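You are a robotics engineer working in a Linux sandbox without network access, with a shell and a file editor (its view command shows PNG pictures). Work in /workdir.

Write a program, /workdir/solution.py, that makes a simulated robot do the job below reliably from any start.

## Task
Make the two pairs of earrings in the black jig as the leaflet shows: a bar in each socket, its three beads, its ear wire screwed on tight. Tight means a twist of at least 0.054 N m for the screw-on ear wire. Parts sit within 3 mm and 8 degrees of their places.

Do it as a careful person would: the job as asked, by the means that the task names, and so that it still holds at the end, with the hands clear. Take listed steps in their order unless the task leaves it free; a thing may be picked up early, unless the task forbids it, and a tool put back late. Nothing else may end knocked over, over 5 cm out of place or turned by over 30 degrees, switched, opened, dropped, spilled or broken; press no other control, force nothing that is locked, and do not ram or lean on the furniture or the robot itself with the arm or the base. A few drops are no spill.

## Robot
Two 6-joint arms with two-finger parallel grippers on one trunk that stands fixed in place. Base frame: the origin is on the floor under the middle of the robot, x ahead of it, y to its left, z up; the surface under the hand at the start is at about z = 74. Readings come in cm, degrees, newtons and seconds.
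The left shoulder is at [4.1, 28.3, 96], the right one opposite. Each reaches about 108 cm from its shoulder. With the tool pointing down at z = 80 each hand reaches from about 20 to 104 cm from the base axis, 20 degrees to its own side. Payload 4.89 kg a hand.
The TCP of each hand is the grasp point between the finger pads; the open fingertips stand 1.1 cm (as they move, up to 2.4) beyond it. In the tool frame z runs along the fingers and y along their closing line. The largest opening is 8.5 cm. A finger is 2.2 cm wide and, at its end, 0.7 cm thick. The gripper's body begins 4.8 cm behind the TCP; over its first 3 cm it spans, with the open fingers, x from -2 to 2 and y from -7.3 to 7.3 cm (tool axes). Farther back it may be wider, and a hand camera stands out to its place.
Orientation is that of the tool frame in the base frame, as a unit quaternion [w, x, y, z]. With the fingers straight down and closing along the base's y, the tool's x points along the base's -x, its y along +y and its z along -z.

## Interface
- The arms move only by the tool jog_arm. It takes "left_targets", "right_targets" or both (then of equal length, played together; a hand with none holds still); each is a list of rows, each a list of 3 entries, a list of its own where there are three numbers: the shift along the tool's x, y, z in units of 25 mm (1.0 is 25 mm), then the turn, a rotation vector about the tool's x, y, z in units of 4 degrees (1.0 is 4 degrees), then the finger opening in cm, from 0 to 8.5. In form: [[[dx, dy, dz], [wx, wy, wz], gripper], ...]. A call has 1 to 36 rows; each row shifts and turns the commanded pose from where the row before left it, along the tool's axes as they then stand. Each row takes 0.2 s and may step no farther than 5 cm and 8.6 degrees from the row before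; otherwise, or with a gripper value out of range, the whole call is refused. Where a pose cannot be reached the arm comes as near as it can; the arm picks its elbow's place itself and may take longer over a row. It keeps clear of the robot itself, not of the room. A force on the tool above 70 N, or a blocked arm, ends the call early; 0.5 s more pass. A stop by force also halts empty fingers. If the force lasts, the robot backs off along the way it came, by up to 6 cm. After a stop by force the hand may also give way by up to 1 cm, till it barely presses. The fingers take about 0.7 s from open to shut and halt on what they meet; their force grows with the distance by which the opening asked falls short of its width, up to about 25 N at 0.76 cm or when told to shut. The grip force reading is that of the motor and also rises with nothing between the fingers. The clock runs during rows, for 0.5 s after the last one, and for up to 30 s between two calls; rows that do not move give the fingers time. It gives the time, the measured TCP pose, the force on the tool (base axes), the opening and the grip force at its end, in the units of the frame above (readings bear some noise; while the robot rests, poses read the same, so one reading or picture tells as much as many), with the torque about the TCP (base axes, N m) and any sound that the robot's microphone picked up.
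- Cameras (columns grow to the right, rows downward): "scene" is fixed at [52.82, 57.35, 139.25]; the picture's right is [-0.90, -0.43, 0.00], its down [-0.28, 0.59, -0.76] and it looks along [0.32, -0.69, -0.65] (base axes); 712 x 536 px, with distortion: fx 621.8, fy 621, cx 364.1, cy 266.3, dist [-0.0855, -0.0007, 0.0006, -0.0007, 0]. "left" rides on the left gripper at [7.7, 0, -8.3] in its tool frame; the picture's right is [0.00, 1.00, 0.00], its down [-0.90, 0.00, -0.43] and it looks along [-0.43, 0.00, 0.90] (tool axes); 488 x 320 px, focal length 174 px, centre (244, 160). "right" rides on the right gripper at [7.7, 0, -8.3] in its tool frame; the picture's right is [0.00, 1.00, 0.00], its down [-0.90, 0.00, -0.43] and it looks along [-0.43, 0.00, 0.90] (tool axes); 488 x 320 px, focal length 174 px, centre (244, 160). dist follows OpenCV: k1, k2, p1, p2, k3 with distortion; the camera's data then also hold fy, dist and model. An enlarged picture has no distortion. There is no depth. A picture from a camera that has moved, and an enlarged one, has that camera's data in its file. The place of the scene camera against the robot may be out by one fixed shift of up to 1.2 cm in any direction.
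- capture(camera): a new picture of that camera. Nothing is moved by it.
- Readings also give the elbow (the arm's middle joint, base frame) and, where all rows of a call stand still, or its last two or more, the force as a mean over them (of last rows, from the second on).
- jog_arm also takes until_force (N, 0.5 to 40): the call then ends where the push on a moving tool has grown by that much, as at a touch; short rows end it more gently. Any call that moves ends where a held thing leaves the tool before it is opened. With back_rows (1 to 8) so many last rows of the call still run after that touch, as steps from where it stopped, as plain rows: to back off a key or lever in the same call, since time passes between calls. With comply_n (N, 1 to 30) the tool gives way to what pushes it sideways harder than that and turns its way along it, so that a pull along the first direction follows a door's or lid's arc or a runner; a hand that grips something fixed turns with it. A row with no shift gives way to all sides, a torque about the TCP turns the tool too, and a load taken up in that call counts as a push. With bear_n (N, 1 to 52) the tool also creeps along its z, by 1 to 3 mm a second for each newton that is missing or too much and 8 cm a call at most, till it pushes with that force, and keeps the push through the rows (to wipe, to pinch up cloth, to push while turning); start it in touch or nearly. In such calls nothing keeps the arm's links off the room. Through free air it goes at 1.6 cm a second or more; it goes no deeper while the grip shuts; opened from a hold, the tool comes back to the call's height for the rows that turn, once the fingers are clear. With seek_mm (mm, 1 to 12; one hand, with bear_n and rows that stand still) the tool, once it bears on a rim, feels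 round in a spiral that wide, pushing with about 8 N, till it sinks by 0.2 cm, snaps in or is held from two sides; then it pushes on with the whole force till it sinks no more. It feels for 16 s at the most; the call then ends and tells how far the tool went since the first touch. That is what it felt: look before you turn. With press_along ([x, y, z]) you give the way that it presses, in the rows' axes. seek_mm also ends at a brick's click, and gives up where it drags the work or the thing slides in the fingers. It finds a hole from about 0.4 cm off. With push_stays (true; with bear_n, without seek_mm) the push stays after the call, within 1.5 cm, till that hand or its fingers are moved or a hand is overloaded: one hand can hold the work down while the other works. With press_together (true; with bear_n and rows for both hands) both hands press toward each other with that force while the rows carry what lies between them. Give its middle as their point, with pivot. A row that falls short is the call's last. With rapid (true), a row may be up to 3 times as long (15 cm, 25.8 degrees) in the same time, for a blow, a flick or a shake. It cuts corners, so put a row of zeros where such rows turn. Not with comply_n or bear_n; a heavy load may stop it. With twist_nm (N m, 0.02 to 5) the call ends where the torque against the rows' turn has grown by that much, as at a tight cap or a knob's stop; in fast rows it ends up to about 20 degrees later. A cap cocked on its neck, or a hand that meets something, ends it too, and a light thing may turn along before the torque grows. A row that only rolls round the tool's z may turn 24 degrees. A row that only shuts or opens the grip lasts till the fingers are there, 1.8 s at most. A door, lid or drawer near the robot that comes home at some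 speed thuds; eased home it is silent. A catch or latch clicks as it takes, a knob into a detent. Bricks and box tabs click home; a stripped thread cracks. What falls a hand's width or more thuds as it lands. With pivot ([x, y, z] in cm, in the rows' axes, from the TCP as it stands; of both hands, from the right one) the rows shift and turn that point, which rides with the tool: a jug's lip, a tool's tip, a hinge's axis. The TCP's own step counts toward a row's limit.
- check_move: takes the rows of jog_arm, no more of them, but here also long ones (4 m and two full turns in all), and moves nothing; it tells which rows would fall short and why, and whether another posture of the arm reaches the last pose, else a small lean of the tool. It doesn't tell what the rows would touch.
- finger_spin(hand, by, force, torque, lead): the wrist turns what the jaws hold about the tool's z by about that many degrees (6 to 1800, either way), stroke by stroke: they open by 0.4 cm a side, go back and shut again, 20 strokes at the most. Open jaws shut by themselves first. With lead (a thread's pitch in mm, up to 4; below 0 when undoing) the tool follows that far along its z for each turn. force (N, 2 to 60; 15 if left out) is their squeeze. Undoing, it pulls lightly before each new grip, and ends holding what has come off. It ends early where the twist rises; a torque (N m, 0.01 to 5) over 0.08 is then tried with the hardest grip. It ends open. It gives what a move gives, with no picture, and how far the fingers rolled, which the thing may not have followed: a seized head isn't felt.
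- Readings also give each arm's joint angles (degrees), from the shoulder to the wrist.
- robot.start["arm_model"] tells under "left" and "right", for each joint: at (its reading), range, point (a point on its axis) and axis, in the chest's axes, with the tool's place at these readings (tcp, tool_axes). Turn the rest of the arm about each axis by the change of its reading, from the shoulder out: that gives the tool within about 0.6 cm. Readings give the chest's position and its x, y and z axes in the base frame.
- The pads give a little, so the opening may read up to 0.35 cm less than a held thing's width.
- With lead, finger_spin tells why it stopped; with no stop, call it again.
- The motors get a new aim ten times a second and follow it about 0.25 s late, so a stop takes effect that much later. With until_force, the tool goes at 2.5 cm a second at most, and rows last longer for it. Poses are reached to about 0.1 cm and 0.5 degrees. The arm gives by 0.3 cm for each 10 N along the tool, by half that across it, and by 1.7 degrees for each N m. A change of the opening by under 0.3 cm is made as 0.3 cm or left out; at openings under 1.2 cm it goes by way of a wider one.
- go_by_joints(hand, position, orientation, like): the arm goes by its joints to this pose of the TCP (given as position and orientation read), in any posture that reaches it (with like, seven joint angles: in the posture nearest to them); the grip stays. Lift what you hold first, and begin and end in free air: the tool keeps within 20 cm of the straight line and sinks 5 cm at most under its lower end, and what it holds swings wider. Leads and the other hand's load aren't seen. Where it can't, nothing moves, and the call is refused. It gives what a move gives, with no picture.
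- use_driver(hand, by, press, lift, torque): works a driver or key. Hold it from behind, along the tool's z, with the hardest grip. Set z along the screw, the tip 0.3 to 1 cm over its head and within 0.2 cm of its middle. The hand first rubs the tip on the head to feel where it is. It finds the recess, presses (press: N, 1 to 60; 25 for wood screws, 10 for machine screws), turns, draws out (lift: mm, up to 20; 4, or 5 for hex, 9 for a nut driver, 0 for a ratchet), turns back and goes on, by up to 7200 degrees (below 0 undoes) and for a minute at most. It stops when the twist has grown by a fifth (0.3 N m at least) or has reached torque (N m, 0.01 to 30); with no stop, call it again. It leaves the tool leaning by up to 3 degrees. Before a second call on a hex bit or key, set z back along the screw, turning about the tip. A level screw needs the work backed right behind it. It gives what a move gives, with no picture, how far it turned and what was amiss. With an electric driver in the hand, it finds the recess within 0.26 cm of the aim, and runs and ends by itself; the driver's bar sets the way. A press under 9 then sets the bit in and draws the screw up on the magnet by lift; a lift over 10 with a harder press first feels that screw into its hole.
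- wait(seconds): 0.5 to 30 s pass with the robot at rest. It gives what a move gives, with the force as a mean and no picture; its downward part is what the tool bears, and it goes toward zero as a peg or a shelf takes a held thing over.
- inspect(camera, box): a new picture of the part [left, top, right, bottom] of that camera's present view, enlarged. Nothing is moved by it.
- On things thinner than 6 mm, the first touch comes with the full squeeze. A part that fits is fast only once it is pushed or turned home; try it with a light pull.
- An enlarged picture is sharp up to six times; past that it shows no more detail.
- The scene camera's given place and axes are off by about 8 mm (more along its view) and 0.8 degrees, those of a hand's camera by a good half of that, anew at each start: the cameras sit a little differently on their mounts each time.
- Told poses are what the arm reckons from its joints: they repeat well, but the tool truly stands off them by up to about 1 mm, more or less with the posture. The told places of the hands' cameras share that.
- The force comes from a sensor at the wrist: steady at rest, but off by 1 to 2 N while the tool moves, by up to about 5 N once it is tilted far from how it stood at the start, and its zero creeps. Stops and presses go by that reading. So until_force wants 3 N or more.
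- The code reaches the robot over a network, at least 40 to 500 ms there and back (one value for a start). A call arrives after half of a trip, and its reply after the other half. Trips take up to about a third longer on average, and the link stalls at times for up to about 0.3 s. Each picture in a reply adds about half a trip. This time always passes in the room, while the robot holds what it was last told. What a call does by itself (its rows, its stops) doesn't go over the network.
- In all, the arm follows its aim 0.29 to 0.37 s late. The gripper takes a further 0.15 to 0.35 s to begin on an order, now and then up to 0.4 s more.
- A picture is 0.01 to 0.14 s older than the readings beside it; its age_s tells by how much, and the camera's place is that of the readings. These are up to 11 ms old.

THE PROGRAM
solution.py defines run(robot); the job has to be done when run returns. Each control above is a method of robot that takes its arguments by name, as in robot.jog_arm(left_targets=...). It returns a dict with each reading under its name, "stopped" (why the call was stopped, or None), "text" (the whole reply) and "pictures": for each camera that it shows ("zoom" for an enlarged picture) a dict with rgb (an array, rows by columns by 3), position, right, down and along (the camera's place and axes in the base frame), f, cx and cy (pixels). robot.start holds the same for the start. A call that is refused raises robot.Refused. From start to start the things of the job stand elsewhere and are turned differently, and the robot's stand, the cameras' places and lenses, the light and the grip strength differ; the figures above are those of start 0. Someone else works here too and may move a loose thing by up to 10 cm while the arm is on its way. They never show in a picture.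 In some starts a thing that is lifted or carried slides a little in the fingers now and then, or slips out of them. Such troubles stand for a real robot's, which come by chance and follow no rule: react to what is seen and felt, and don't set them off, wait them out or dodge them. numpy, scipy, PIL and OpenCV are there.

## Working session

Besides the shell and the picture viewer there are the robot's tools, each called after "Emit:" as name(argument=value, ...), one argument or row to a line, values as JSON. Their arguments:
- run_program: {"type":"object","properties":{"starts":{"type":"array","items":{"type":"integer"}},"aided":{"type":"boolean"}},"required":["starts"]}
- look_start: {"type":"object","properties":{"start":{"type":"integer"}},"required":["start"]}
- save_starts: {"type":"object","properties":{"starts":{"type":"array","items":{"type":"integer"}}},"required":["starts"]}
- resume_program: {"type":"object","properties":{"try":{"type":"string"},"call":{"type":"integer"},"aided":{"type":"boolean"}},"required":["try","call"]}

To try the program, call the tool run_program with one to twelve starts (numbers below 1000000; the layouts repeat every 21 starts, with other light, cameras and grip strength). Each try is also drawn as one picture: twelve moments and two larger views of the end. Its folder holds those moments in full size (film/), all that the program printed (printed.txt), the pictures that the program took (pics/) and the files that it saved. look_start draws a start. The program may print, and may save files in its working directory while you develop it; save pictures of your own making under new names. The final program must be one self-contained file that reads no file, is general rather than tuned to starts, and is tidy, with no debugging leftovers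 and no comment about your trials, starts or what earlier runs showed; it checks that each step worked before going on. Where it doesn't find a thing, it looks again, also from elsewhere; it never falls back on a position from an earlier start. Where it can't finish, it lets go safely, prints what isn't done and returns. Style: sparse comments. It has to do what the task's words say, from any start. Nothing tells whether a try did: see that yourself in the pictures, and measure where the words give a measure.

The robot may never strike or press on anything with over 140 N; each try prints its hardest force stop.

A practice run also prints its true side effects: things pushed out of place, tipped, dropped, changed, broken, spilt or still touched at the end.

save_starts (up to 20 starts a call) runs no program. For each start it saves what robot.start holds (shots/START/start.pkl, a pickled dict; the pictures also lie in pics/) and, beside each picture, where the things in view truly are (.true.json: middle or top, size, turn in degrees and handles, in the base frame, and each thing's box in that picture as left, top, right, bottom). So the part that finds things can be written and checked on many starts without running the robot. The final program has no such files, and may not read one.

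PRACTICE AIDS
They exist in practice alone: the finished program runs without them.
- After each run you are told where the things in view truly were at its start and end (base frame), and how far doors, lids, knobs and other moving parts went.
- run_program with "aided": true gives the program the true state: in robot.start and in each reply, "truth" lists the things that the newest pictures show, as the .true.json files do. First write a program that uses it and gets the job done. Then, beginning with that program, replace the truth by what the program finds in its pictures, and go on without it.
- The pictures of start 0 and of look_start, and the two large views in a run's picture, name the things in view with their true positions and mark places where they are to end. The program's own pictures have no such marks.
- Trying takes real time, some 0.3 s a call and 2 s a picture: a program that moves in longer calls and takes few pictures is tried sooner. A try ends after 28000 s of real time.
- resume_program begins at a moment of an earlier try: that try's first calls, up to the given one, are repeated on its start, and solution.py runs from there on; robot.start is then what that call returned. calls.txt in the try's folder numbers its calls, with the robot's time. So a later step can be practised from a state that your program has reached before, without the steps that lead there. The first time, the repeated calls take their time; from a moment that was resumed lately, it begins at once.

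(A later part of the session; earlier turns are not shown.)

```bash
cd /workdir; cat > w/stat.py <<'EOF'
import json,glob,numpy as np,pickle
for s in range(21):
    T={}
    for f in glob.glob(f'/workdir/shots/{s}/pics/*.true.json'):
        d=json.load(open(f));d=d if isinstance(d,list) else d.get('things',d)
        for t in d: T[(t['name'],tuple(t['centre']))]=t
    out=[]
    for (n,c),t in T.items():
        c=np.array(c);r=min(np.hypot(c[0]-6,c[1]-42),np.hypot(c[0]-6,c[1]+42))
        if 'bar' not in n and (r>88 or 3<t['tilt']<177 and 'wire' not in n or 'wire' in n): out.append(f"{n.split()[-2][:4]}{tuple(float(x) for x in c)} t{t['tilt']} y{t['yaw']:.0f} r{r:.0f}")
    b=np.array([c for (n,c) in T if 'bar' in n]);print(s,len(T),b.mean(0).round(1)[:2],set(t['yaw'] for (n,c),t in T.items() if 'bar' in n),'; '.join(out))
EOF
python3 w/stat.py
```

```text
0 16 [89.7 -0.2] {-90.0} pink(67.9, 8.2, 75.6) t6 y-91 r71; pink(77.5, 25.6, 75.6) t5 y67 r73
1 16 [89.7 -0.2] {-90.0} pink(82.5, 25.6, 75.6) t5 y-67 r78
2 16 [89.7 -0.2] {-90.0} 
3 16 [89.7 -5.2] {-90.0} 
4 16 [89.7  4.8] {-90.0} 
5 16 [ 89.7 -10.2] {-90.0} 
6 16 [89.7 -0.2] {-90.0} pink(68.0, 2.5, 75.6) t5 y-91 r74
7 16 [89.7 -0.2] {-90.0} pink(61.4, -5.6, 74.7) t55 y117 r66
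8 16 [89.7 -0.2] {-90.0} 
9 16 [89.7 -0.2] {-90.0} 
10 16 [ 94.7 -10.2] {-90.0} purp(97.2, -43.5, 74.8) t0 y-30 r91
11 16 [89.7 -5.2] {-90.0} pink(62.5, 2.7, 74.7) t90 y-108 r69
12 16 [75.2  4.7] {0.0} purp(90.1, -17.1, 75.6) t5 y81 r88; teal(94.9, -19.7, 74.8) t0 y64 r92; purp(107.0, -9.3, 74.8) t0 y-60 r106; teal(98.5, -11.6, 75.6) t0 y-57 r97
13 16 [89.7 -0.2] {-90.0} pink(93.8, 28.5, 74.8) t0 y163 r89; teal(62.7, 14.3, 74.7) t125 y-161 r63
14 16 [89.7 -0.2] {-90.0} teal(72.6, -32.5, 74.7) t55 y162 r67
15 16 [89.7 -0.2] {-90.0} 
16 16 [89.7 -0.2] {-90.0} silv(94.2, -28.1, 74.4) t0 y-159 r89
17 16 [89.7 -0.2] {-90.0} pink(62.6, 15.4, 74.7) t90 y-89 r63
18 16 [89.7 -5.2] {-90.0} 
19 16 [ 89.7 -10.2] {-90.0} purp(62.9, -34.2, 74.7) t55 y137 r57
20 16 [89.7 -0.2] {-90.0} purp(63.0, -3.6, 74.7) t90 y-22 r69
```

```bash
cd /workdir; cat w/cal.py | head -40; python3 -c "
import pickle;print(pickle.load(open('w/cal4.pkl','rb')))
s=pickle.load(open('shots/4/start.pkl','rb'));print(s.keys());print({k:v for k,v in s['pictures']['left'].items() if k!='rgb'});print(s['arm_model']['left'])
for i in range(21):
    s=pickle.load(open(f'shots/{i}/start.pkl','rb'));print(i,s['left_position'],s['left_orientation'],s['left_joint angles'][-1],s['right_position'],s['right_orientation'],s['right_joint angles'][-1],s['chest position'])
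"
```

```text
exec(open('/workdir/dev/base0.py').read());exec(open('/workdir/dev/vis0.py').read())
import sys;sys.path.insert(0,'w');from mont import mont
L=pickle.load(open('runs/007_start4/log.pkl','rb'))
def jig(q,g):
    # g: pitch, ring r, stripe x0,x1,y0,y1,dz
    P,T,W=[],[],[]
    a=np.linspace(0,2*np.pi,36,endpoint=False)
    for k in range(4):
        P.append(np.c_[g[1]*np.cos(a),g[1]*np.sin(a)+(k-1.5)*g[0],0*a]);T.append(np.c_[-np.sin(a),np.cos(a),0*a]);W.append(np.tile([1,0,0],(36,1)))
    for y0,y1,w in((g[4],g[5],[1,0,0]),(-g[5],-g[4],[0,1,0])):
        C=np.array([[g[2],y0,g[6]],[g[3],y0,g[6]],[g[3],y1,g[6]],[g[2],y1,g[6]]])
        for i in range(4):
            n=4 if i%2==0 else 16;t=(np.arange(n)+1)/(n+1);d=C[(i+1)%4]-C[i]
            P.append(C[i]+t[:,None]*d);T.append(np.tile(d/np.linalg.norm(d),(n,1)));W.append(np.tile(w,(n,1)))
    R=rv([0,0,q[3]]);return np.vstack(P)@R.T+q[:3],np.vstack(T)@R.T,np.vstack(W).astype(float)
def normals(v,P,T):
    u=v.px(P);d=v.px(P+.01*T)-u;d/=np.linalg.norm(d,axis=1)[:,None];return u,np.c_[-d[:,1],d[:,0]]
g0=np.array([4.4,1.05,-2.6,-1.7,.8,8,-.4]);q0=np.array([84.7,4.8,76.2,0])
if __name__=='__main__':
  v=View(L[15]);print(v.at(np.array([[76,134],[165,134],[254,134],[340,134],[42,85],[193,102],[227,85],[379,102]])/.85,76.2))
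  v=View(L[0]);print(v.at(np.array([[76,134],[165,134],[254,134],[342,134],[42,82],[193,100],[227,82],[377,100]])/.85,76.2))
{'right': array([ 3.64786591e-01,  3.16760582e-02, -1.19167469e-01, -8.70762449e-02,
       -1.27530110e-01,  3.52344389e-01,  6.72520360e-06,  8.42482756e+01,
        4.73993258e+00,  7.65003670e+01, -9.88360126e-02,  4.38885187e+00,
        1.05252037e+00, -2.48802120e+00, -1.59690151e+00,  8.05837574e-01,
        7.98189367e+00, -3.57461145e-01]), 'left': array([ 4.78996846e-01, -1.44260692e-01,  6.59923931e-01,  5.11472454e-02,
        1.25968291e-01,  9.28860818e-01,  2.20244082e-05,  8.41113055e+01,
        4.85977737e+00,  7.64432305e+01, -6.61585494e-02,  4.39430692e+00,
        1.05435709e+00, -2.49135089e+00, -1.60422843e+00,  8.05580199e-01,
        7.99154423e+00, -3.58533384e-01])}
dict_keys(['stopped', 'text', 'time_s', 'left_position', 'left_orientation', 'left_wrist_force', 'left_moment', 'left_opening', 'left_grip_force', 'left_joint angles', 'left_elbow', 'right_position', 'right_orientation', 'right_wrist_force', 'right_moment', 'right_opening', 'right_grip_force', 'right_joint angles', 'right_elbow', 'chest position', 'chest axes', 'pictures', 'arm_model'])
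{'position': array([ 47.69,  29.22, 112.44]), 'right': array([ 3.0e-04,  1.0e+00, -1.5e-03]), 'down': array([9.032e-01, 4.000e-04, 4.294e-01]), 'along': array([ 0.4294, -0.0014, -0.9032]), 'f': 174.5, 'cx': 244.0, 'cy': 160.0, 'age_s': 0.022}
{'at': [-0.61, 1.93, 0.0, 103.07, 104.91, 89.99, -0.61], 'range': [[-170.0, 170.0], [-95.0, 112.0], [0.0, 0.0], [2.0, 164.0], [-66.0, 273.0], [-170.0, 170.0], [-175.0, 175.0]], 'point': [[6.0, 42.0, 0.0], [6.15, 28.2, 0.0], [6.15, 28.2, 0.0], [7.44, 41.31, 42.48], [45.3, 41.72, 32.33], [45.44, 29.02, 32.33], [55.42, 29.13, 22.31]], 'axis': [[0.0, 0.0, -1.0], [-0.0107, 0.9999, 0.0], [0.0, 0.0, 0.0], [-0.0107, 0.9999, 0.0], [0.0107, -0.9999, 0.0], [0.9999, 0.0107, -0.0016], [0.0016, 0.0002, 1.0]], 'slides': [False, False, False, False, False, False, False], 'tcp': [55.4, 29.12, 8.11], 'tool_axes': [[-1.0, -0.0001, 0.0016], [-0.0001, 1.0, -0.0002], [-0.0016, -0.0002, -1.0]]}
0 [51.49, 22.2, 103.39] [0.0, 0.0, 1.0, 0.0] 7.9 [65.03, -35.93, 108.58] [0.001, 0.0, 1.0, -0.002] -7.1 [-0.01, -0.0, 95.99]
1 [52.69, 19.07, 108.31] [0.0, 0.0, 1.0, 0.0] 11.2 [53.44, -16.97, 98.74] [0.0, 0.0, 1.0, 0.0] 13.4 [0.0, -0.01, 96.0]
2 [57.95, 24.01, 105.92] [0.0, 0.0, 1.0, 0.0] 5.0 [66.35, -25.23, 107.57] [0.0, 0.0, 1.0, 0.0] 3.1 [0.0, -0.01, 96.01]
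3 [60.53, 22.37, 109.33] [0.001, 0.0, 1.0, 0.0] 6.4 [70.7, -29.24, 102.15] [0.0, 0.0, 1.0, 0.0] -0.5 [0.0, -0.0, 96.0]
4 [55.4, 29.11, 104.1] [-0.001, 0.0, 1.0, 0.0] -0.6 [63.69, -22.86, 98.95] [0.0, 0.0, 1.0, 0.0] 5.6 [-0.01, -0.02, 95.99]
5 [53.86, 15.6, 100.28] [-0.001, 0.0, 1.0, 0.001] 14.7 [63.1, -30.09, 105.09] [0.0, 0.0, 1.0, 0.0] -1.5 [-0.02, -0.01, 96.01]
6 [60.55, 21.86, 108.04] [0.0, 0.0, 1.0, -0.001] 7.0 [54.22, -26.87, 107.49] [-0.001, 0.0, 1.0, 0.0] 2.1 [0.01, -0.01, 96.0]
7 [61.43, 28.18, 98.9] [-0.001, 0.0, 1.0, 0.0] 0.5 [71.8, -27.01, 98.98] [0.0, 0.0, 1.0, 0.0] 1.4 [0.0, 0.01, 96.01]
8 [66.41, 26.09, 101.18] [0.0, -0.001, 1.0, -0.001] 2.6 [50.62, -24.23, 105.3] [0.001, 0.001, 1.0, -0.001] 5.6 [0.0, 0.0, 96.03]
9 [61.28, 28.56, 101.74] [0.001, -0.001, 1.0, 0.0] 0.1 [70.96, -28.61, 98.76] [0.0, 0.0, 1.0, 0.0] 0.0 [0.0, 0.02, 96.01]
10 [61.94, 22.32, 100.21] [0.0, 0.0, 1.0, 0.0] 6.3 [58.7, -31.8, 103.51] [0.0, 0.0, 1.0, 0.0] -3.5 [-0.01, 0.01, 96.02]
11 [52.74, 19.01, 101.51] [0.0, -0.001, 1.0, -0.001] 11.3 [56.72, -30.33, 107.07] [0.0, 0.0, 1.0, 0.0] -2.0 [0.0, 0.0, 95.99]
12 [50.61, 24.1, 102.4] [0.0, 0.0, 1.0, 0.0] 5.7 [58.96, -22.93, 102.53] [0.0, 0.0, 1.0, 0.0] 6.0 [0.01, 0.0, 95.99]
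13 [58.28, 23.28, 106.08] [0.0, 0.003, 1.0, -0.002] 5.2 [64.28, -29.33, 100.8] [0.0, 0.0, 1.0, 0.0] -0.7 [0.0, 0.0, 96.0]
14 [64.37, 18.12, 103.45] [0.001, -0.001, 1.0, 0.0] 10.0 [58.97, -27.66, 98.86] [0.0, 0.0, 1.0, 0.0] 1.0 [0.0, 0.01, 96.01]
15 [52.22, 20.4, 106.76] [0.001, 0.0, 1.0, -0.001] 9.8 [66.67, -23.79, 100.22] [0.0, -0.001, 1.0, -0.001] 4.4 [0.0, 0.0, 96.0]
16 [55.66, 23.96, 106.75] [0.0, 0.001, 1.0, -0.001] 5.1 [66.6, -30.02, 99.9] [0.0, 0.0, 1.0, -0.001] -1.3 [-0.0, 0.02, 96.0]
17 [56.71, 21.83, 100.6] [0.0, -0.001, 1.0, 0.0] 7.5 [51.75, -21.55, 107.1] [0.0, 0.001, 1.0, 0.0] 8.6 [-0.02, 0.0, 95.99]
18 [71.2, 33.35, 101.73] [0.0, 0.0, 1.0, 0.0] -4.2 [60.46, -30.08, 102.45] [0.0, 0.0, 1.0, 0.0] -1.5 [-0.02, 0.01, 96.0]
19 [65.11, 16.43, 103.46] [0.001, 0.0, 1.0, 0.0] 11.4 [49.74, -25.82, 109.44] [0.0, 0.0, 1.0, 0.0] 3.6 [0.01, 0.01, 96.02]
20 [68.27, 33.78, 101.96] [0.0, 0.0, 1.0, 0.0] -4.8 [61.0, -24.62, 104.61] [0.0, 0.0, 1.0, 0.0] 4.1 [-0.01, 0.03, 96.0]
```

```bash
cd /workdir; df -h . | tail -1; du -sh runs; mkdir -p src; cat > src/a_base.py <<'EOF'
"""Makes two pairs of bead earrings in their jig. Lengths are in cm, angles in degrees."""
from dataclasses import dataclass

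import cv2
import numpy as np
from scipy.ndimage import maximum_filter, median_filter
from scipy.optimize import least_squares
from scipy.spatial.transform import Rotation

UP = np.array([0., 0., 1.])
CAMERA = np.array([7.7, 0., -8.3])
FINGERTIP = 2.38
TABLE = 74.

# The jig's frame: origin amid the sockets at the level of the rings' tops, stripes at -x, pink at +y.
SOCKETS = (6.6, 2.2, -2.2, -6.6)
HOLDERS = (18.1, 13.5, -13.5, -18.1)


class Trouble(Exception):
    pass


def turn(vector):
    return Rotation.from_rotvec(np.asarray(vector, float), degrees=True).as_matrix()


def heading(yaw):
    a = np.radians(yaw)
    return np.stack([np.cos(a), np.sin(a), 0 * a], -1)


def bearing(vector):
    return np.degrees(np.arctan2(vector[1], vector[0]))


def wrap(angle, period=360):
    return (angle + period / 2) % period - period / 2


def norm(vector):
    return np.linalg.norm(vector, axis=-1)


def unit(vector):
    return vector / np.maximum(norm(vector), 1e-9)[..., None]


def apart(a, b):
    return norm((np.asarray(a) - b)[..., :2])


class Pose:
    """A hand's pose: the TCP, its yaw, and the horizontal way that the fingers lean (length: degrees)."""

    def __init__(self, p, yaw, lean=(0, 0, 0)):
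        self.p, self.yaw, self.lean = np.array(p, float), float(yaw), np.array(lean, float)
        self.R = turn(np.cross(self.lean, UP)) @ turn([0, 0, yaw]) @ np.diag([-1., 1., -1.])

    @classmethod
    def holding(cls, point, in_tool, yaw, tilt):
        pose = cls(point, yaw, tilt * heading(yaw))
        pose.p -= pose.R @ in_tool
        return pose

    def moved(self, by):
        return Pose(self.p + by, self.yaw, self.lean)

    def at_height(self, z):
        return self.moved(UP * (z - self.p[2]))

    def toward(self, other, s):
        return Pose(self.p + s * (other.p - self.p), self.yaw + s * (other.yaw - self.yaw),
                    self.lean + s * (other.lean - self.lean))


class View:
    """A picture with its camera; fix corrects the camera's mount (a turn and a shift in its own axes)."""

    def __init__(self, picture, fix=np.zeros(6)):
        self.rgb = np.asarray(picture['rgb'])
        self.f, self.centre = picture['f'], np.array([picture['cx'], picture['cy']]) - .5
        u, _, vt = np.linalg.svd(np.array([picture[k] for k in ('right', 'down', 'along')], float).T)
        self.told = np.array(picture['position'], float), u @ vt
        self.image = cv2.GaussianBlur(self.rgb.astype(np.float32), (0, 0), .9)
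        self.correct(fix)

    def correct(self, fix):
        p, R = self.told
        self.p, self.R = p + R @ fix[3:], R @ turn(fix[:3])
        return self

    def pixel(self, points):
        d = (points - self.p) @ self.R
        return d[..., :2] / np.maximum(d[..., 2:], .01) * self.f + self.centre

    def on_level(self, pixels, z):
        d = (np.asarray(pixels) - self.centre) / self.f
        d = np.concatenate([d, np.ones_like(d[..., :1])], -1) @ self.R.T
        return self.p + d * (z - self.p[2]) / d[..., 2:]

    def shows(self, pixels, border=3):
        return ((pixels > border) & (pixels < np.array(self.rgb.shape[1::-1]) - 1 - border)).all(-1)

    def scale(self, point):
        return self.f / ((point - self.p) @ self.R[:, 2])


def sample(image, pixels):
    flat = np.clip(pixels, -9, 9999).astype(np.float32).reshape(-1, 2)
    padded = np.resize(flat, (-(-len(flat) // 512), 512, 2))
    found = cv2.remap(image, padded, None, cv2.INTER_LINEAR, borderMode=cv2.BORDER_REPLICATE)
    return found.reshape(-1, *image.shape[2:])[:len(flat)].reshape(*pixels.shape[:-1], *image.shape[2:])


def blur(image, sigma):
    return cv2.GaussianBlur(image.astype(np.float32), (0, 0), sigma)


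def tints(image):
    """How pink, purple and teal each pixel is."""
    r, g, b = np.moveaxis(image / (image.max(-1, keepdims=True) + 25), -1, 0)
    return dict(pink=np.minimum(r - g, 2 * (b - g) + .15), purple=np.minimum(b - g, 2 * (b - r) + .1),
                teal=np.minimum(g - r, 2 * (b - r)))
EOF
cat > src/b_arm.py <<'EOF'


class Arm:
    def __init__(self, robot, name):
        self.robot, self.name = robot, name
        self.fix = np.zeros(6)
        self.jig = None
        model, chest = robot.start['arm_model'][name], np.array(robot.start['chest position'])
        joints, across = np.array(model['point']) + chest, unit(np.array(model['axis'][1]))
        tcp, along = np.array(model['tcp']) + chest, np.array(model['tool_axes'][2])
        self.base = joints[0]
        self.hand_length = (tcp - joints[5]) @ along
        wrist = tcp - self.hand_length * along
        self.upper, self.fore, self.link = (norm(np.cross(d, across)) for d in (
            joints[3] - joints[1], joints[4] - joints[3], wrist - joints[4]))
        self.offset = (wrist - self.base) @ across
        self.home = Pose(self.base + [42, 0, 8], 0)
        self.yaw = 0
        self.read(robot.start)
        self.grip = min(self.opening, 8.5)

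    def read(self, reply):
        w, x, y, z = reply[self.name + '_orientation']
        self.p, self.R = np.array(reply[self.name + '_position']), Rotation.from_quat([x, y, z, w]).as_matrix()
        self.opening = reply[self.name + '_opening']
        self.force = np.array(reply[self.name + '_wrist_force'])
        self.twist = reply[self.name + '_moment'][2]
        along = self.R[:, 2]
        lean = unit(along * [1, 1, 0]) * np.degrees(np.arctan2(norm(along[:2]), -along[2]))
        self.yaw += wrap(bearing(-turn(np.cross(UP, lean)) @ self.R[:, 0]) - self.yaw)
        self.pose = Pose(self.p, self.yaw, lean)

    def posture(self, pose, bend=14):
        """The pose with its yaw wound into the last joint's range, and points along the arm; None if out of reach."""
        wrist = pose.p - self.hand_length * pose.R[:, 2]
        away = apart(wrist, self.base)
        if away < 30:
            return None
        swing = bearing(wrist - self.base) - np.degrees(np.arcsin(self.offset / away))
        out, across = heading(swing), heading(swing + 90)
        link = unit(np.cross(pose.R[:, 2], across))
        knuckle = wrist - self.link * link
        r, h = (knuckle - self.base) @ out, knuckle[2] - self.base[2]
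        cos = (r * r + h * h - self.upper ** 2 - self.fore ** 2) / (2 * self.upper * self.fore)
        roll = np.degrees(np.arctan2(link @ pose.R[:, 1], -link @ pose.R[:, 0]))
        if not -.85 < cos < np.cos(np.radians(bend)) or abs(roll) > 170:
            return None
        lift = np.arctan2(h, r) + np.arctan2(self.fore * np.sqrt(1 - cos * cos), self.upper + self.fore * cos)
        elbow = self.base + self.upper * (np.cos(lift) * out + np.sin(lift) * UP)
        end = knuckle - self.offset * across
        wound = Pose(pose.p, swing - roll + wrap(pose.yaw - swing + roll), pose.lean)
        return wound, np.vstack([wrist, knuckle, np.linspace(end, elbow, 4)])

    def within_reach(self, pose):
        """A pose in free air, drawn toward the shoulder as far as it takes to reach it."""
        inward = unit((self.base - pose.p) * [1, 1, 0])
        for step in np.arange(0, 15, .5):
            if self.posture(pose.moved(step * inward), 10):
                return pose.moved(step * inward)
        return pose

    def jog(self, rows, **options):
        """Plays rows of (shift, turn, opening); tells whether they ran without a stop."""
        rows = [[[float(x) / 2.5 for x in d], [float(x) / 4 for x in w], float(g)] for d, w, g in rows]
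        for first in range(0, len(rows), 36):
            reply = self.robot.jog_arm(**{self.name + '_targets': rows[first:first + 36]}, **options)
            self.read(reply)
            if reply['stopped']:
                return False
        return True

    def still(self, count=1):
        return [((0, 0, 0), (0, 0, 0), self.grip)] * count

    def go(self, *poses, step=3.6, settle=0, **options):
        rows, start, p, R = [], self.pose, self.p, self.R
        for goal in poses:
            angle = np.hypot(goal.yaw - start.yaw, norm(goal.lean - start.lean))
            count = int(max(norm(goal.p - start.p) / step, angle / 7.6)) + 1
            for k in range(count):
                pose = start.toward(goal, (k + 1) / count)
                rows.append((R.T @ (pose.p - p), Rotation.from_matrix(R.T @ pose.R).as_rotvec(True), self.grip))
                p, R = pose.p, pose.R
            rows += self.still(settle if goal is poses[-1] else 1)
            start = goal
        return self.jog(rows, **options)

    def shift(self, by, step=2., **options):
        count = int(norm(by) / step) + 1
        return self.jog([(self.R.T @ by / count, (0, 0, 0), self.grip)] * count, **options)

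    def trim(self, point):
        """The arm moves in whole millimetres; this takes the nearest one."""
        for _ in range(2):
            error = point - self.p
            if abs(error[:2]).max() < .065 and abs(error[2]) < .09:
                break
            self.shift(np.round(error, 1))

    def feel(self, by, force=4, step=.15):
        """Moves till a touch; tells whether there was one."""
        return not self.shift(np.asarray(by, float), step, until_force=force)

    def set_grip(self, opening):
        self.grip = opening
        self.jog(self.still())

    def capture(self):
        return View(self.robot.capture(camera=self.name)['pictures'][self.name], self.fix)

    def inspect(self, point, span):
        """An enlarged picture, span wide at the point."""
        x, y, z = self.R.T @ (point - self.p) - CAMERA
        depth = max(.903 * z - .43 * x, 1)
        width = int(np.clip(174.5 * span / depth, 82, 480))
        size = np.array([width, round(width * 320 / 488)])
        middle = np.array([244, 160]) + 174.5 / depth * np.array([y, -.903 * x - .43 * z])
        corner = np.clip(np.round(middle - size / 2), 0, [488, 320] - size)
        reply = self.robot.inspect(camera=self.name, box=[int(v) for v in (*corner, *(corner + size))])
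        return View(reply['pictures']['zoom'], self.fix)
EOF
cat > src/c_jig.py <<'EOF'


@dataclass
class Jig:
    origin: np.ndarray
    yaw: float

    def place(self, points):
        return np.asarray(points, float) @ turn([0, 0, self.yaw]).T + self.origin

    def local(self, points):
        return (np.asarray(points, float) - self.origin) @ turn([0, 0, self.yaw])


def search_jig(view):
    """Looks for a pink and a teal stripe on a dark bar; gives a score and the jig."""
    cell, z = .25, TABLE + 2.1
    x, y = np.meshgrid(np.arange(35, 125, cell), np.arange(-60, 60, cell), indexing='ij')
    grid = np.stack([x, y, 0 * x + z], -1)
    pixels = view.pixel(grid)
    seen = view.shows(pixels)
    image = sample(view.image, pixels)
    tint = tints(image)
    pink, teal = (blur(np.clip(tint[k], 0, .25) * seen, .8) for k in ('pink', 'teal'))
    light = blur(np.log(image.mean(-1) + 20), 1.5)

    def at(field, yaw, *spots):
        shifts = Jig(np.zeros(3), yaw).place([(*s, 0) for s in spots]) / cell
        return np.array([cv2.warpAffine(field, np.float32([[1, 0, -dy], [0, 1, -dx]]), field.shape[::-1])
                         for dx, dy, _ in shifts])

    best = (0, None)
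    for yaw in range(-180, 180, 5):
        stripes = [at(f, yaw, *[(-2.05, s * t) for t in (1.4, 3.4, 5.4, 7.4)]).mean(0)
                   - at(f, yaw, (-4.2, s * 4.4), (0, s * 4.4), (-2.05, -s * 4.4)).max(0) for f, s in ((pink, 1), (teal, -1))]
        dark = (at(light, yaw, (5.5, 6), (5.5, -6), (-6, 6), (-6, -6)).mean(0)
                - at(light, yaw, (1.7, 0), (1.7, 4.4), (1.7, -4.4), (1.7, 8), (1.7, -8)).mean(0))
        score = np.sqrt(np.maximum(stripes[0], 0) * np.maximum(stripes[1], 0)) * np.clip(dark * 2 + .2, 0, 1)
        i = np.unravel_index(score.argmax(), score.shape)
        if score[i] > best[0]:
            best = (score[i], Jig(grid[i] + .36 * UP, yaw))
    return best


def jig_edges():
    """Points on the rims of the rings and stripes, their tangents, and the colour that falls off outward."""
    a = np.arange(0, 360, 10.)
    edges = [(1.054 * heading(a) + [0, y, 0], heading(a + 90), (1, 0, 0)) for y in SOCKETS]
    for y0, y1, colour in ((.8, 8, (1, 0, 0)), (-8, -.8, (0, 1, 0))):
        corners = np.array([[-2.49, y0, -.36], [-1.6, y0, -.36], [-1.6, y1, -.36], [-2.49, y1, -.36]])
        for a, b, count in zip(corners, np.roll(corners, -1, 0), (4, 16, 4, 16)):
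            edges.append((np.linspace(a, b, count + 2)[1:-1], np.tile(unit(b - a), (count, 1)), colour))
    return (np.vstack([e[0] for e in edges]), np.vstack([e[1] for e in edges]),
            np.vstack([np.tile(e[2], (len(e[0]), 1)) for e in edges]).astype(np.float32))


def snap(profiles, offsets, reach):
    """The place and height of each profile's best peak near its middle."""
    k = np.clip(np.argmax(profiles * np.exp(-.5 * (offsets / reach) ** 2), 1), 1, len(offsets) - 2)
    a, b, c = (profiles[np.arange(len(k)), k + d] for d in (-1, 0, 1))
    return offsets[k] + np.clip(.5 * (a - c) / np.minimum(a - 2 * b + c, -1e-6), -1, 1) * (offsets[1] - offsets[0]), b


def fit_jig(views, jig, fix, free_mount):
    """Fits the jig, and the camera's mount too if free; gives both and the share of edges that agree."""
    points, tangents, colours = jig_edges()
    x = np.r_[jig.origin, jig.yaw, fix]
    slack = np.r_[.1, .1, 1 if free_mount else 30, .01, np.full(6, 1 if free_mount else 1e3)]
    prior = x.copy()
    for stage, reach in enumerate((4, 4, 3, 2, 2)):
        now, found = Jig(x[:3], x[3]), []
        for view in views:
            u = view.correct(x[4:]).pixel(now.place(points))
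            n = unit(view.pixel(now.place(points + .01 * tangents)) - u)[:, ::-1] * [-1, 1]
            m = np.flatnonzero(view.shows(u, 6))
            u, n = u[m], n[m]

            def fall(at):
                return ((sample(view.image, at - .5 * n) - sample(view.image, at + .5 * n)) * colours[m]).sum(-1)

            if stage == 0:
                shifts = np.mgrid[-36:37:1.5, -36:37:1.5].reshape(2, -1).T
                u = u + shifts[np.sqrt(np.maximum(fall(u + shifts[:, None]), 0)).sum(1).argmax()]
            offsets = np.arange(-reach - .5, reach + .6, .5)
            d, height = snap(fall(u + offsets[:, None, None] * n).T, offsets, reach)
            good = height > 2.5
            found.append((m[good], (u + d[:, None] * n)[good], n[good], len(m)))

        def misfit(x):
            placed = Jig(x[:3], x[3]).place(points)
            return np.concatenate([((view.correct(x[4:]).pixel(placed[m]) - u) * n).sum(1)
                                   for view, (m, u, n, _) in zip(views, found)] + [(x - prior) * slack])

        x = least_squares(misfit, x, loss='soft_l1', f_scale=.5).x
    agree = (abs(misfit(x)[:-10]) < 1).sum() / max(sum(f[3] for f in found), 50)
    return Jig(x[:3], x[3]), x[4:], agree
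EOF
cat > w/t_jig.py <<'EOF'
import pickle,sys,time,glob,json
exec(''.join(open(f'/workdir/src/{f}.py').read() for f in ('a_base','c_jig')))
np.set_printoptions(precision=2,suppress=True)
for s in eval(sys.argv[1]):
    st=pickle.load(open(f'/workdir/shots/{s}/start.pkl','rb'));o=[]
    for c,p in st['pictures'].items():
        t=time.time();sc,j=search_jig(View(p));o.append(f"{c} {sc:.3f} {j and j.origin[:2]} {j and j.yaw}")
    print(s,*o,round(time.time()-t,1),sep=' | ')
EOF
python3 w/t_jig.py "range(21)"
```

```text
/dev/vda        252G  1.7G   80G   3% /
296M	runs
0 | scene 0.243 [83. -2.] 0 | right 0.233 [84.25 -1.25] 0 | left 0.057 [84.25 -0.5 ] 0 | 1.0
1 | scene 0.237 [83.75 -1.  ] 0 | right 0.142 [84.  -0.5] -5 | left 0.016 [71.5 -2.5] -105 | 1.0
2 | scene 0.246 [83.75  0.25] 0 | right 0.231 [83.75 -1.  ] 0 | left 0.113 [84.5   1.25] 0 | 1.0
3 | scene 0.235 [85.5  -4.75] 0 | right 0.240 [84.5 -5. ] 0 | left 0.210 [84.25 -5.75] 0 | 1.0
4 | scene 0.203 [82.25  3.75] 0 | right 0.222 [85.  5.] -5 | left 0.090 [85.25  4.5 ] 0 | 1.0
5 | scene 0.237 [ 86.25 -11.25] 0 | right 0.241 [ 84.75 -11.  ] 0 | left 0.060 [83.25 -9.5 ] 5 | 1.0
6 | scene 0.239 [83.    0.25] 0 | right 0.132 [84.75  0.  ] 0 | left 0.207 [83.75  1.  ] 0 | 0.9
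7 | scene 0.246 [83.75  1.  ] 0 | right 0.247 [84.25 -1.  ] 0 | left 0.202 [84.   -0.25] 0 | 1.0
8 | scene 0.229 [82.25 -0.5 ] 0 | right 0.086 [110.75  -6.  ] -5 | left 0.235 [84.5 -1. ] 0 | 0.9
9 | scene 0.236 [82.25  1.5 ] 0 | right 0.243 [84.25 -1.  ] 0 | left 0.229 [85.25 -1.  ] 0 | 1.0
10 | scene 0.233 [90.75 -9.5 ] 0 | right 0.060 [ 81.75 -12.  ] 65 | left 0.168 [88.   -9.25] 0 | 0.9
11 | scene 0.237 [84.25 -5.5 ] 0 | right 0.095 [84.  -5.5] 0 | left 0.063 [81.   -7.75] 35 | 0.9
12 | scene 0.231 [76.25  0.25] 90 | right 0.166 [74.75 -1.25] 90 | left 0.170 [74.25  0.25] 90 | 0.9
13 | scene 0.241 [84.5  1.5] 0 | right 0.240 [84.25  0.75] 0 | left 0.184 [85.5  -0.75] 0 | 0.9
14 | scene 0.214 [83.75 -1.  ] 0 | right 0.118 [85.    0.75] 0 | left 0.235 [85.   -1.75] 0 | 1.0
15 | scene 0.239 [85.25 -1.5 ] 0 | right 0.245 [84.75 -0.25] 0 | left 0.039 [72.75  5.25] -115 | 0.9
16 | scene 0.229 [84.75 -1.  ] 0 | right 0.244 [84.  -0.5] 0 | left 0.123 [84.75  0.  ] 0 | 1.0
17 | scene 0.235 [83.75  0.25] 0 | right 0.100 [109.75 -16.5 ] 5 | left 0.101 [84.5  0. ] 0 | 1.0
18 | scene 0.222 [85.5 -6. ] 0 | right 0.140 [84.25 -5.25] 0 | left 0.243 [83.75 -4.5 ] 0 | 1.1
19 | scene 0.217 [ 83.5  -10.25] 0 | right 0.174 [ 84.5 -11. ] 0 | left 0.240 [84.75 -9.5 ] 0 | 1.2
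20 | scene 0.233 [83.5  -1.25] 0 | right 0.170 [84.    0.25] 0 | left 0.235 [83.5  0. ] 0 | 1.1
```

```bash
cd /workdir; ls; ls src w dev runs; cat src/a_base.py
```

```text
dev
pics
runs
shots
solution.py
src
start0
w
dev:
base0.py
base1.py
kin.py
vis0.py

runs:
003_start4
004_start4
005_start4
006_start4
007_start4
008_start4
009_start4
010_start4
011_start4
012_start4
013_start4
014_start4
015_start4
016_start4
017_start4
018_start4
019_start4
020_start4
021_start4
022_start4
023_start4

src:
a_base.py
b_arm.py
c_jig.py

w:
cal.py
cal2.py
cal4.pkl
geo.py
geo2.py
geo3.py
m1.png
m2.png
mont.py
show.py
stat.py
t_jig.py
"""Makes two pairs of bead earrings in their jig. Lengths are in cm, angles in degrees."""
from dataclasses import dataclass

import cv2
import numpy as np
from scipy.ndimage import maximum_filter, median_filter
from scipy.optimize import least_squares
from scipy.spatial.transform import Rotation

UP = np.array([0., 0., 1.])
CAMERA = np.array([7.7, 0., -8.3])
FINGERTIP = 2.38
TABLE = 74.

# The jig's frame: origin amid the sockets at the level of the rings' tops, stripes at -x, pink at +y.
SOCKETS = (6.6, 2.2, -2.2, -6.6)
HOLDERS = (18.1, 13.5, -13.5, -18.1)


class Trouble(Exception):
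    pass


def turn(vector):
    return Rotation.from_rotvec(np.asarray(vector, float), degrees=True).as_matrix()


def heading(yaw):
    a = np.radians(yaw)
    return np.stack([np.cos(a), np.sin(a), 0 * a], -1)


def bearing(vector):
    return np.degrees(np.arctan2(vector[1], vector[0]))


def wrap(angle, period=360):
    return (angle + period / 2) % period - period / 2


def norm(vector):
    return np.linalg.norm(vector, axis=-1)


def unit(vector):
    return vector / np.maximum(norm(vector), 1e-9)[..., None]


def apart(a, b):
    return norm((np.asarray(a) - b)[..., :2])


class Pose:
    """A hand's pose: the TCP, its yaw, and the horizontal way that the fingers lean (length: degrees)."""

    def __init__(self, p, yaw, lean=(0, 0, 0)):
        self.p, self.yaw, self.lean = np.array(p, float), float(yaw), np.array(lean, float)
        self.R = turn(np.cross(self.lean, UP)) @ turn([0, 0, yaw]) @ np.diag([-1., 1., -1.])

    @classmethod
    def holding(cls, point, in_tool, yaw, tilt):
        pose = cls(point, yaw, tilt * heading(yaw))
        pose.p -= pose.R @ in_tool
        return pose

    def moved(self, by):
        return Pose(self.p + by, self.yaw, self.lean)

    def at_height(self, z):
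        return self.moved(UP * (z - self.p[2]))

    def toward(self, other, s):
        return Pose(self.p + s * (other.p - self.p), self.yaw + s * (other.yaw - self.yaw),
                    self.lean + s * (other.lean - self.lean))


class View:
    """A picture with its camera; fix corrects the camera's mount (a turn and a shift in its own axes)."""

    def __init__(self, picture, fix=np.zeros(6)):
        self.rgb = np.asarray(picture['rgb'])
        self.f, self.centre = picture['f'], np.array([picture['cx'], picture['cy']]) - .5
        u, _, vt = np.linalg.svd(np.array([picture[k] for k in ('right', 'down', 'along')], float).T)
        self.told = np.array(picture['position'], float), u @ vt
        self.image = cv2.GaussianBlur(self.rgb.astype(np.float32), (0, 0), .9)
        self.correct(fix)

    def correct(self, fix):
        p, R = self.told
        self.p, self.R = p + R @ fix[3:], R @ turn(fix[:3])
        return self

    def pixel(self, points):
        d = (points - self.p) @ self.R
        return d[..., :2] / np.maximum(d[..., 2:], .01) * self.f + self.centre

    def on_level(self, pixels, z):
        d = (np.asarray(pixels) - self.centre) / self.f
        d = np.concatenate([d, np.ones_like(d[..., :1])], -1) @ self.R.T
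        return self.p + d * (z - self.p[2]) / d[..., 2:]

    def shows(self, pixels, border=3):
        return ((pixels > border) & (pixels < np.array(self.rgb.shape[1::-1]) - 1 - border)).all(-1)

    def scale(self, point):
        return self.f / ((point - self.p) @ self.R[:, 2])


def sample(image, pixels):
    flat = np.clip(pixels, -9, 9999).astype(np.float32).reshape(-1, 2)
    padded = np.resize(flat, (-(-len(flat) // 512), 512, 2))
    found = cv2.remap(image, padded, None, cv2.INTER_LINEAR, borderMode=cv2.BORDER_REPLICATE)
    return found.reshape(-1, *image.shape[2:])[:len(flat)].reshape(*pixels.shape[:-1], *image.shape[2:])


def blur(image, sigma):
    return cv2.GaussianBlur(image.astype(np.float32), (0, 0), sigma)


def tints(image):
    """How pink, purple and teal each pixel is."""
    r, g, b = np.moveaxis(image / (image.max(-1, keepdims=True) + 25), -1, 0)
    return dict(pink=np.minimum(r - g, 2 * (b - g) + .15), purple=np.minimum(b - g, 2 * (b - r) + .1),
                teal=np.minimum(g - r, 2 * (b - r)))
```

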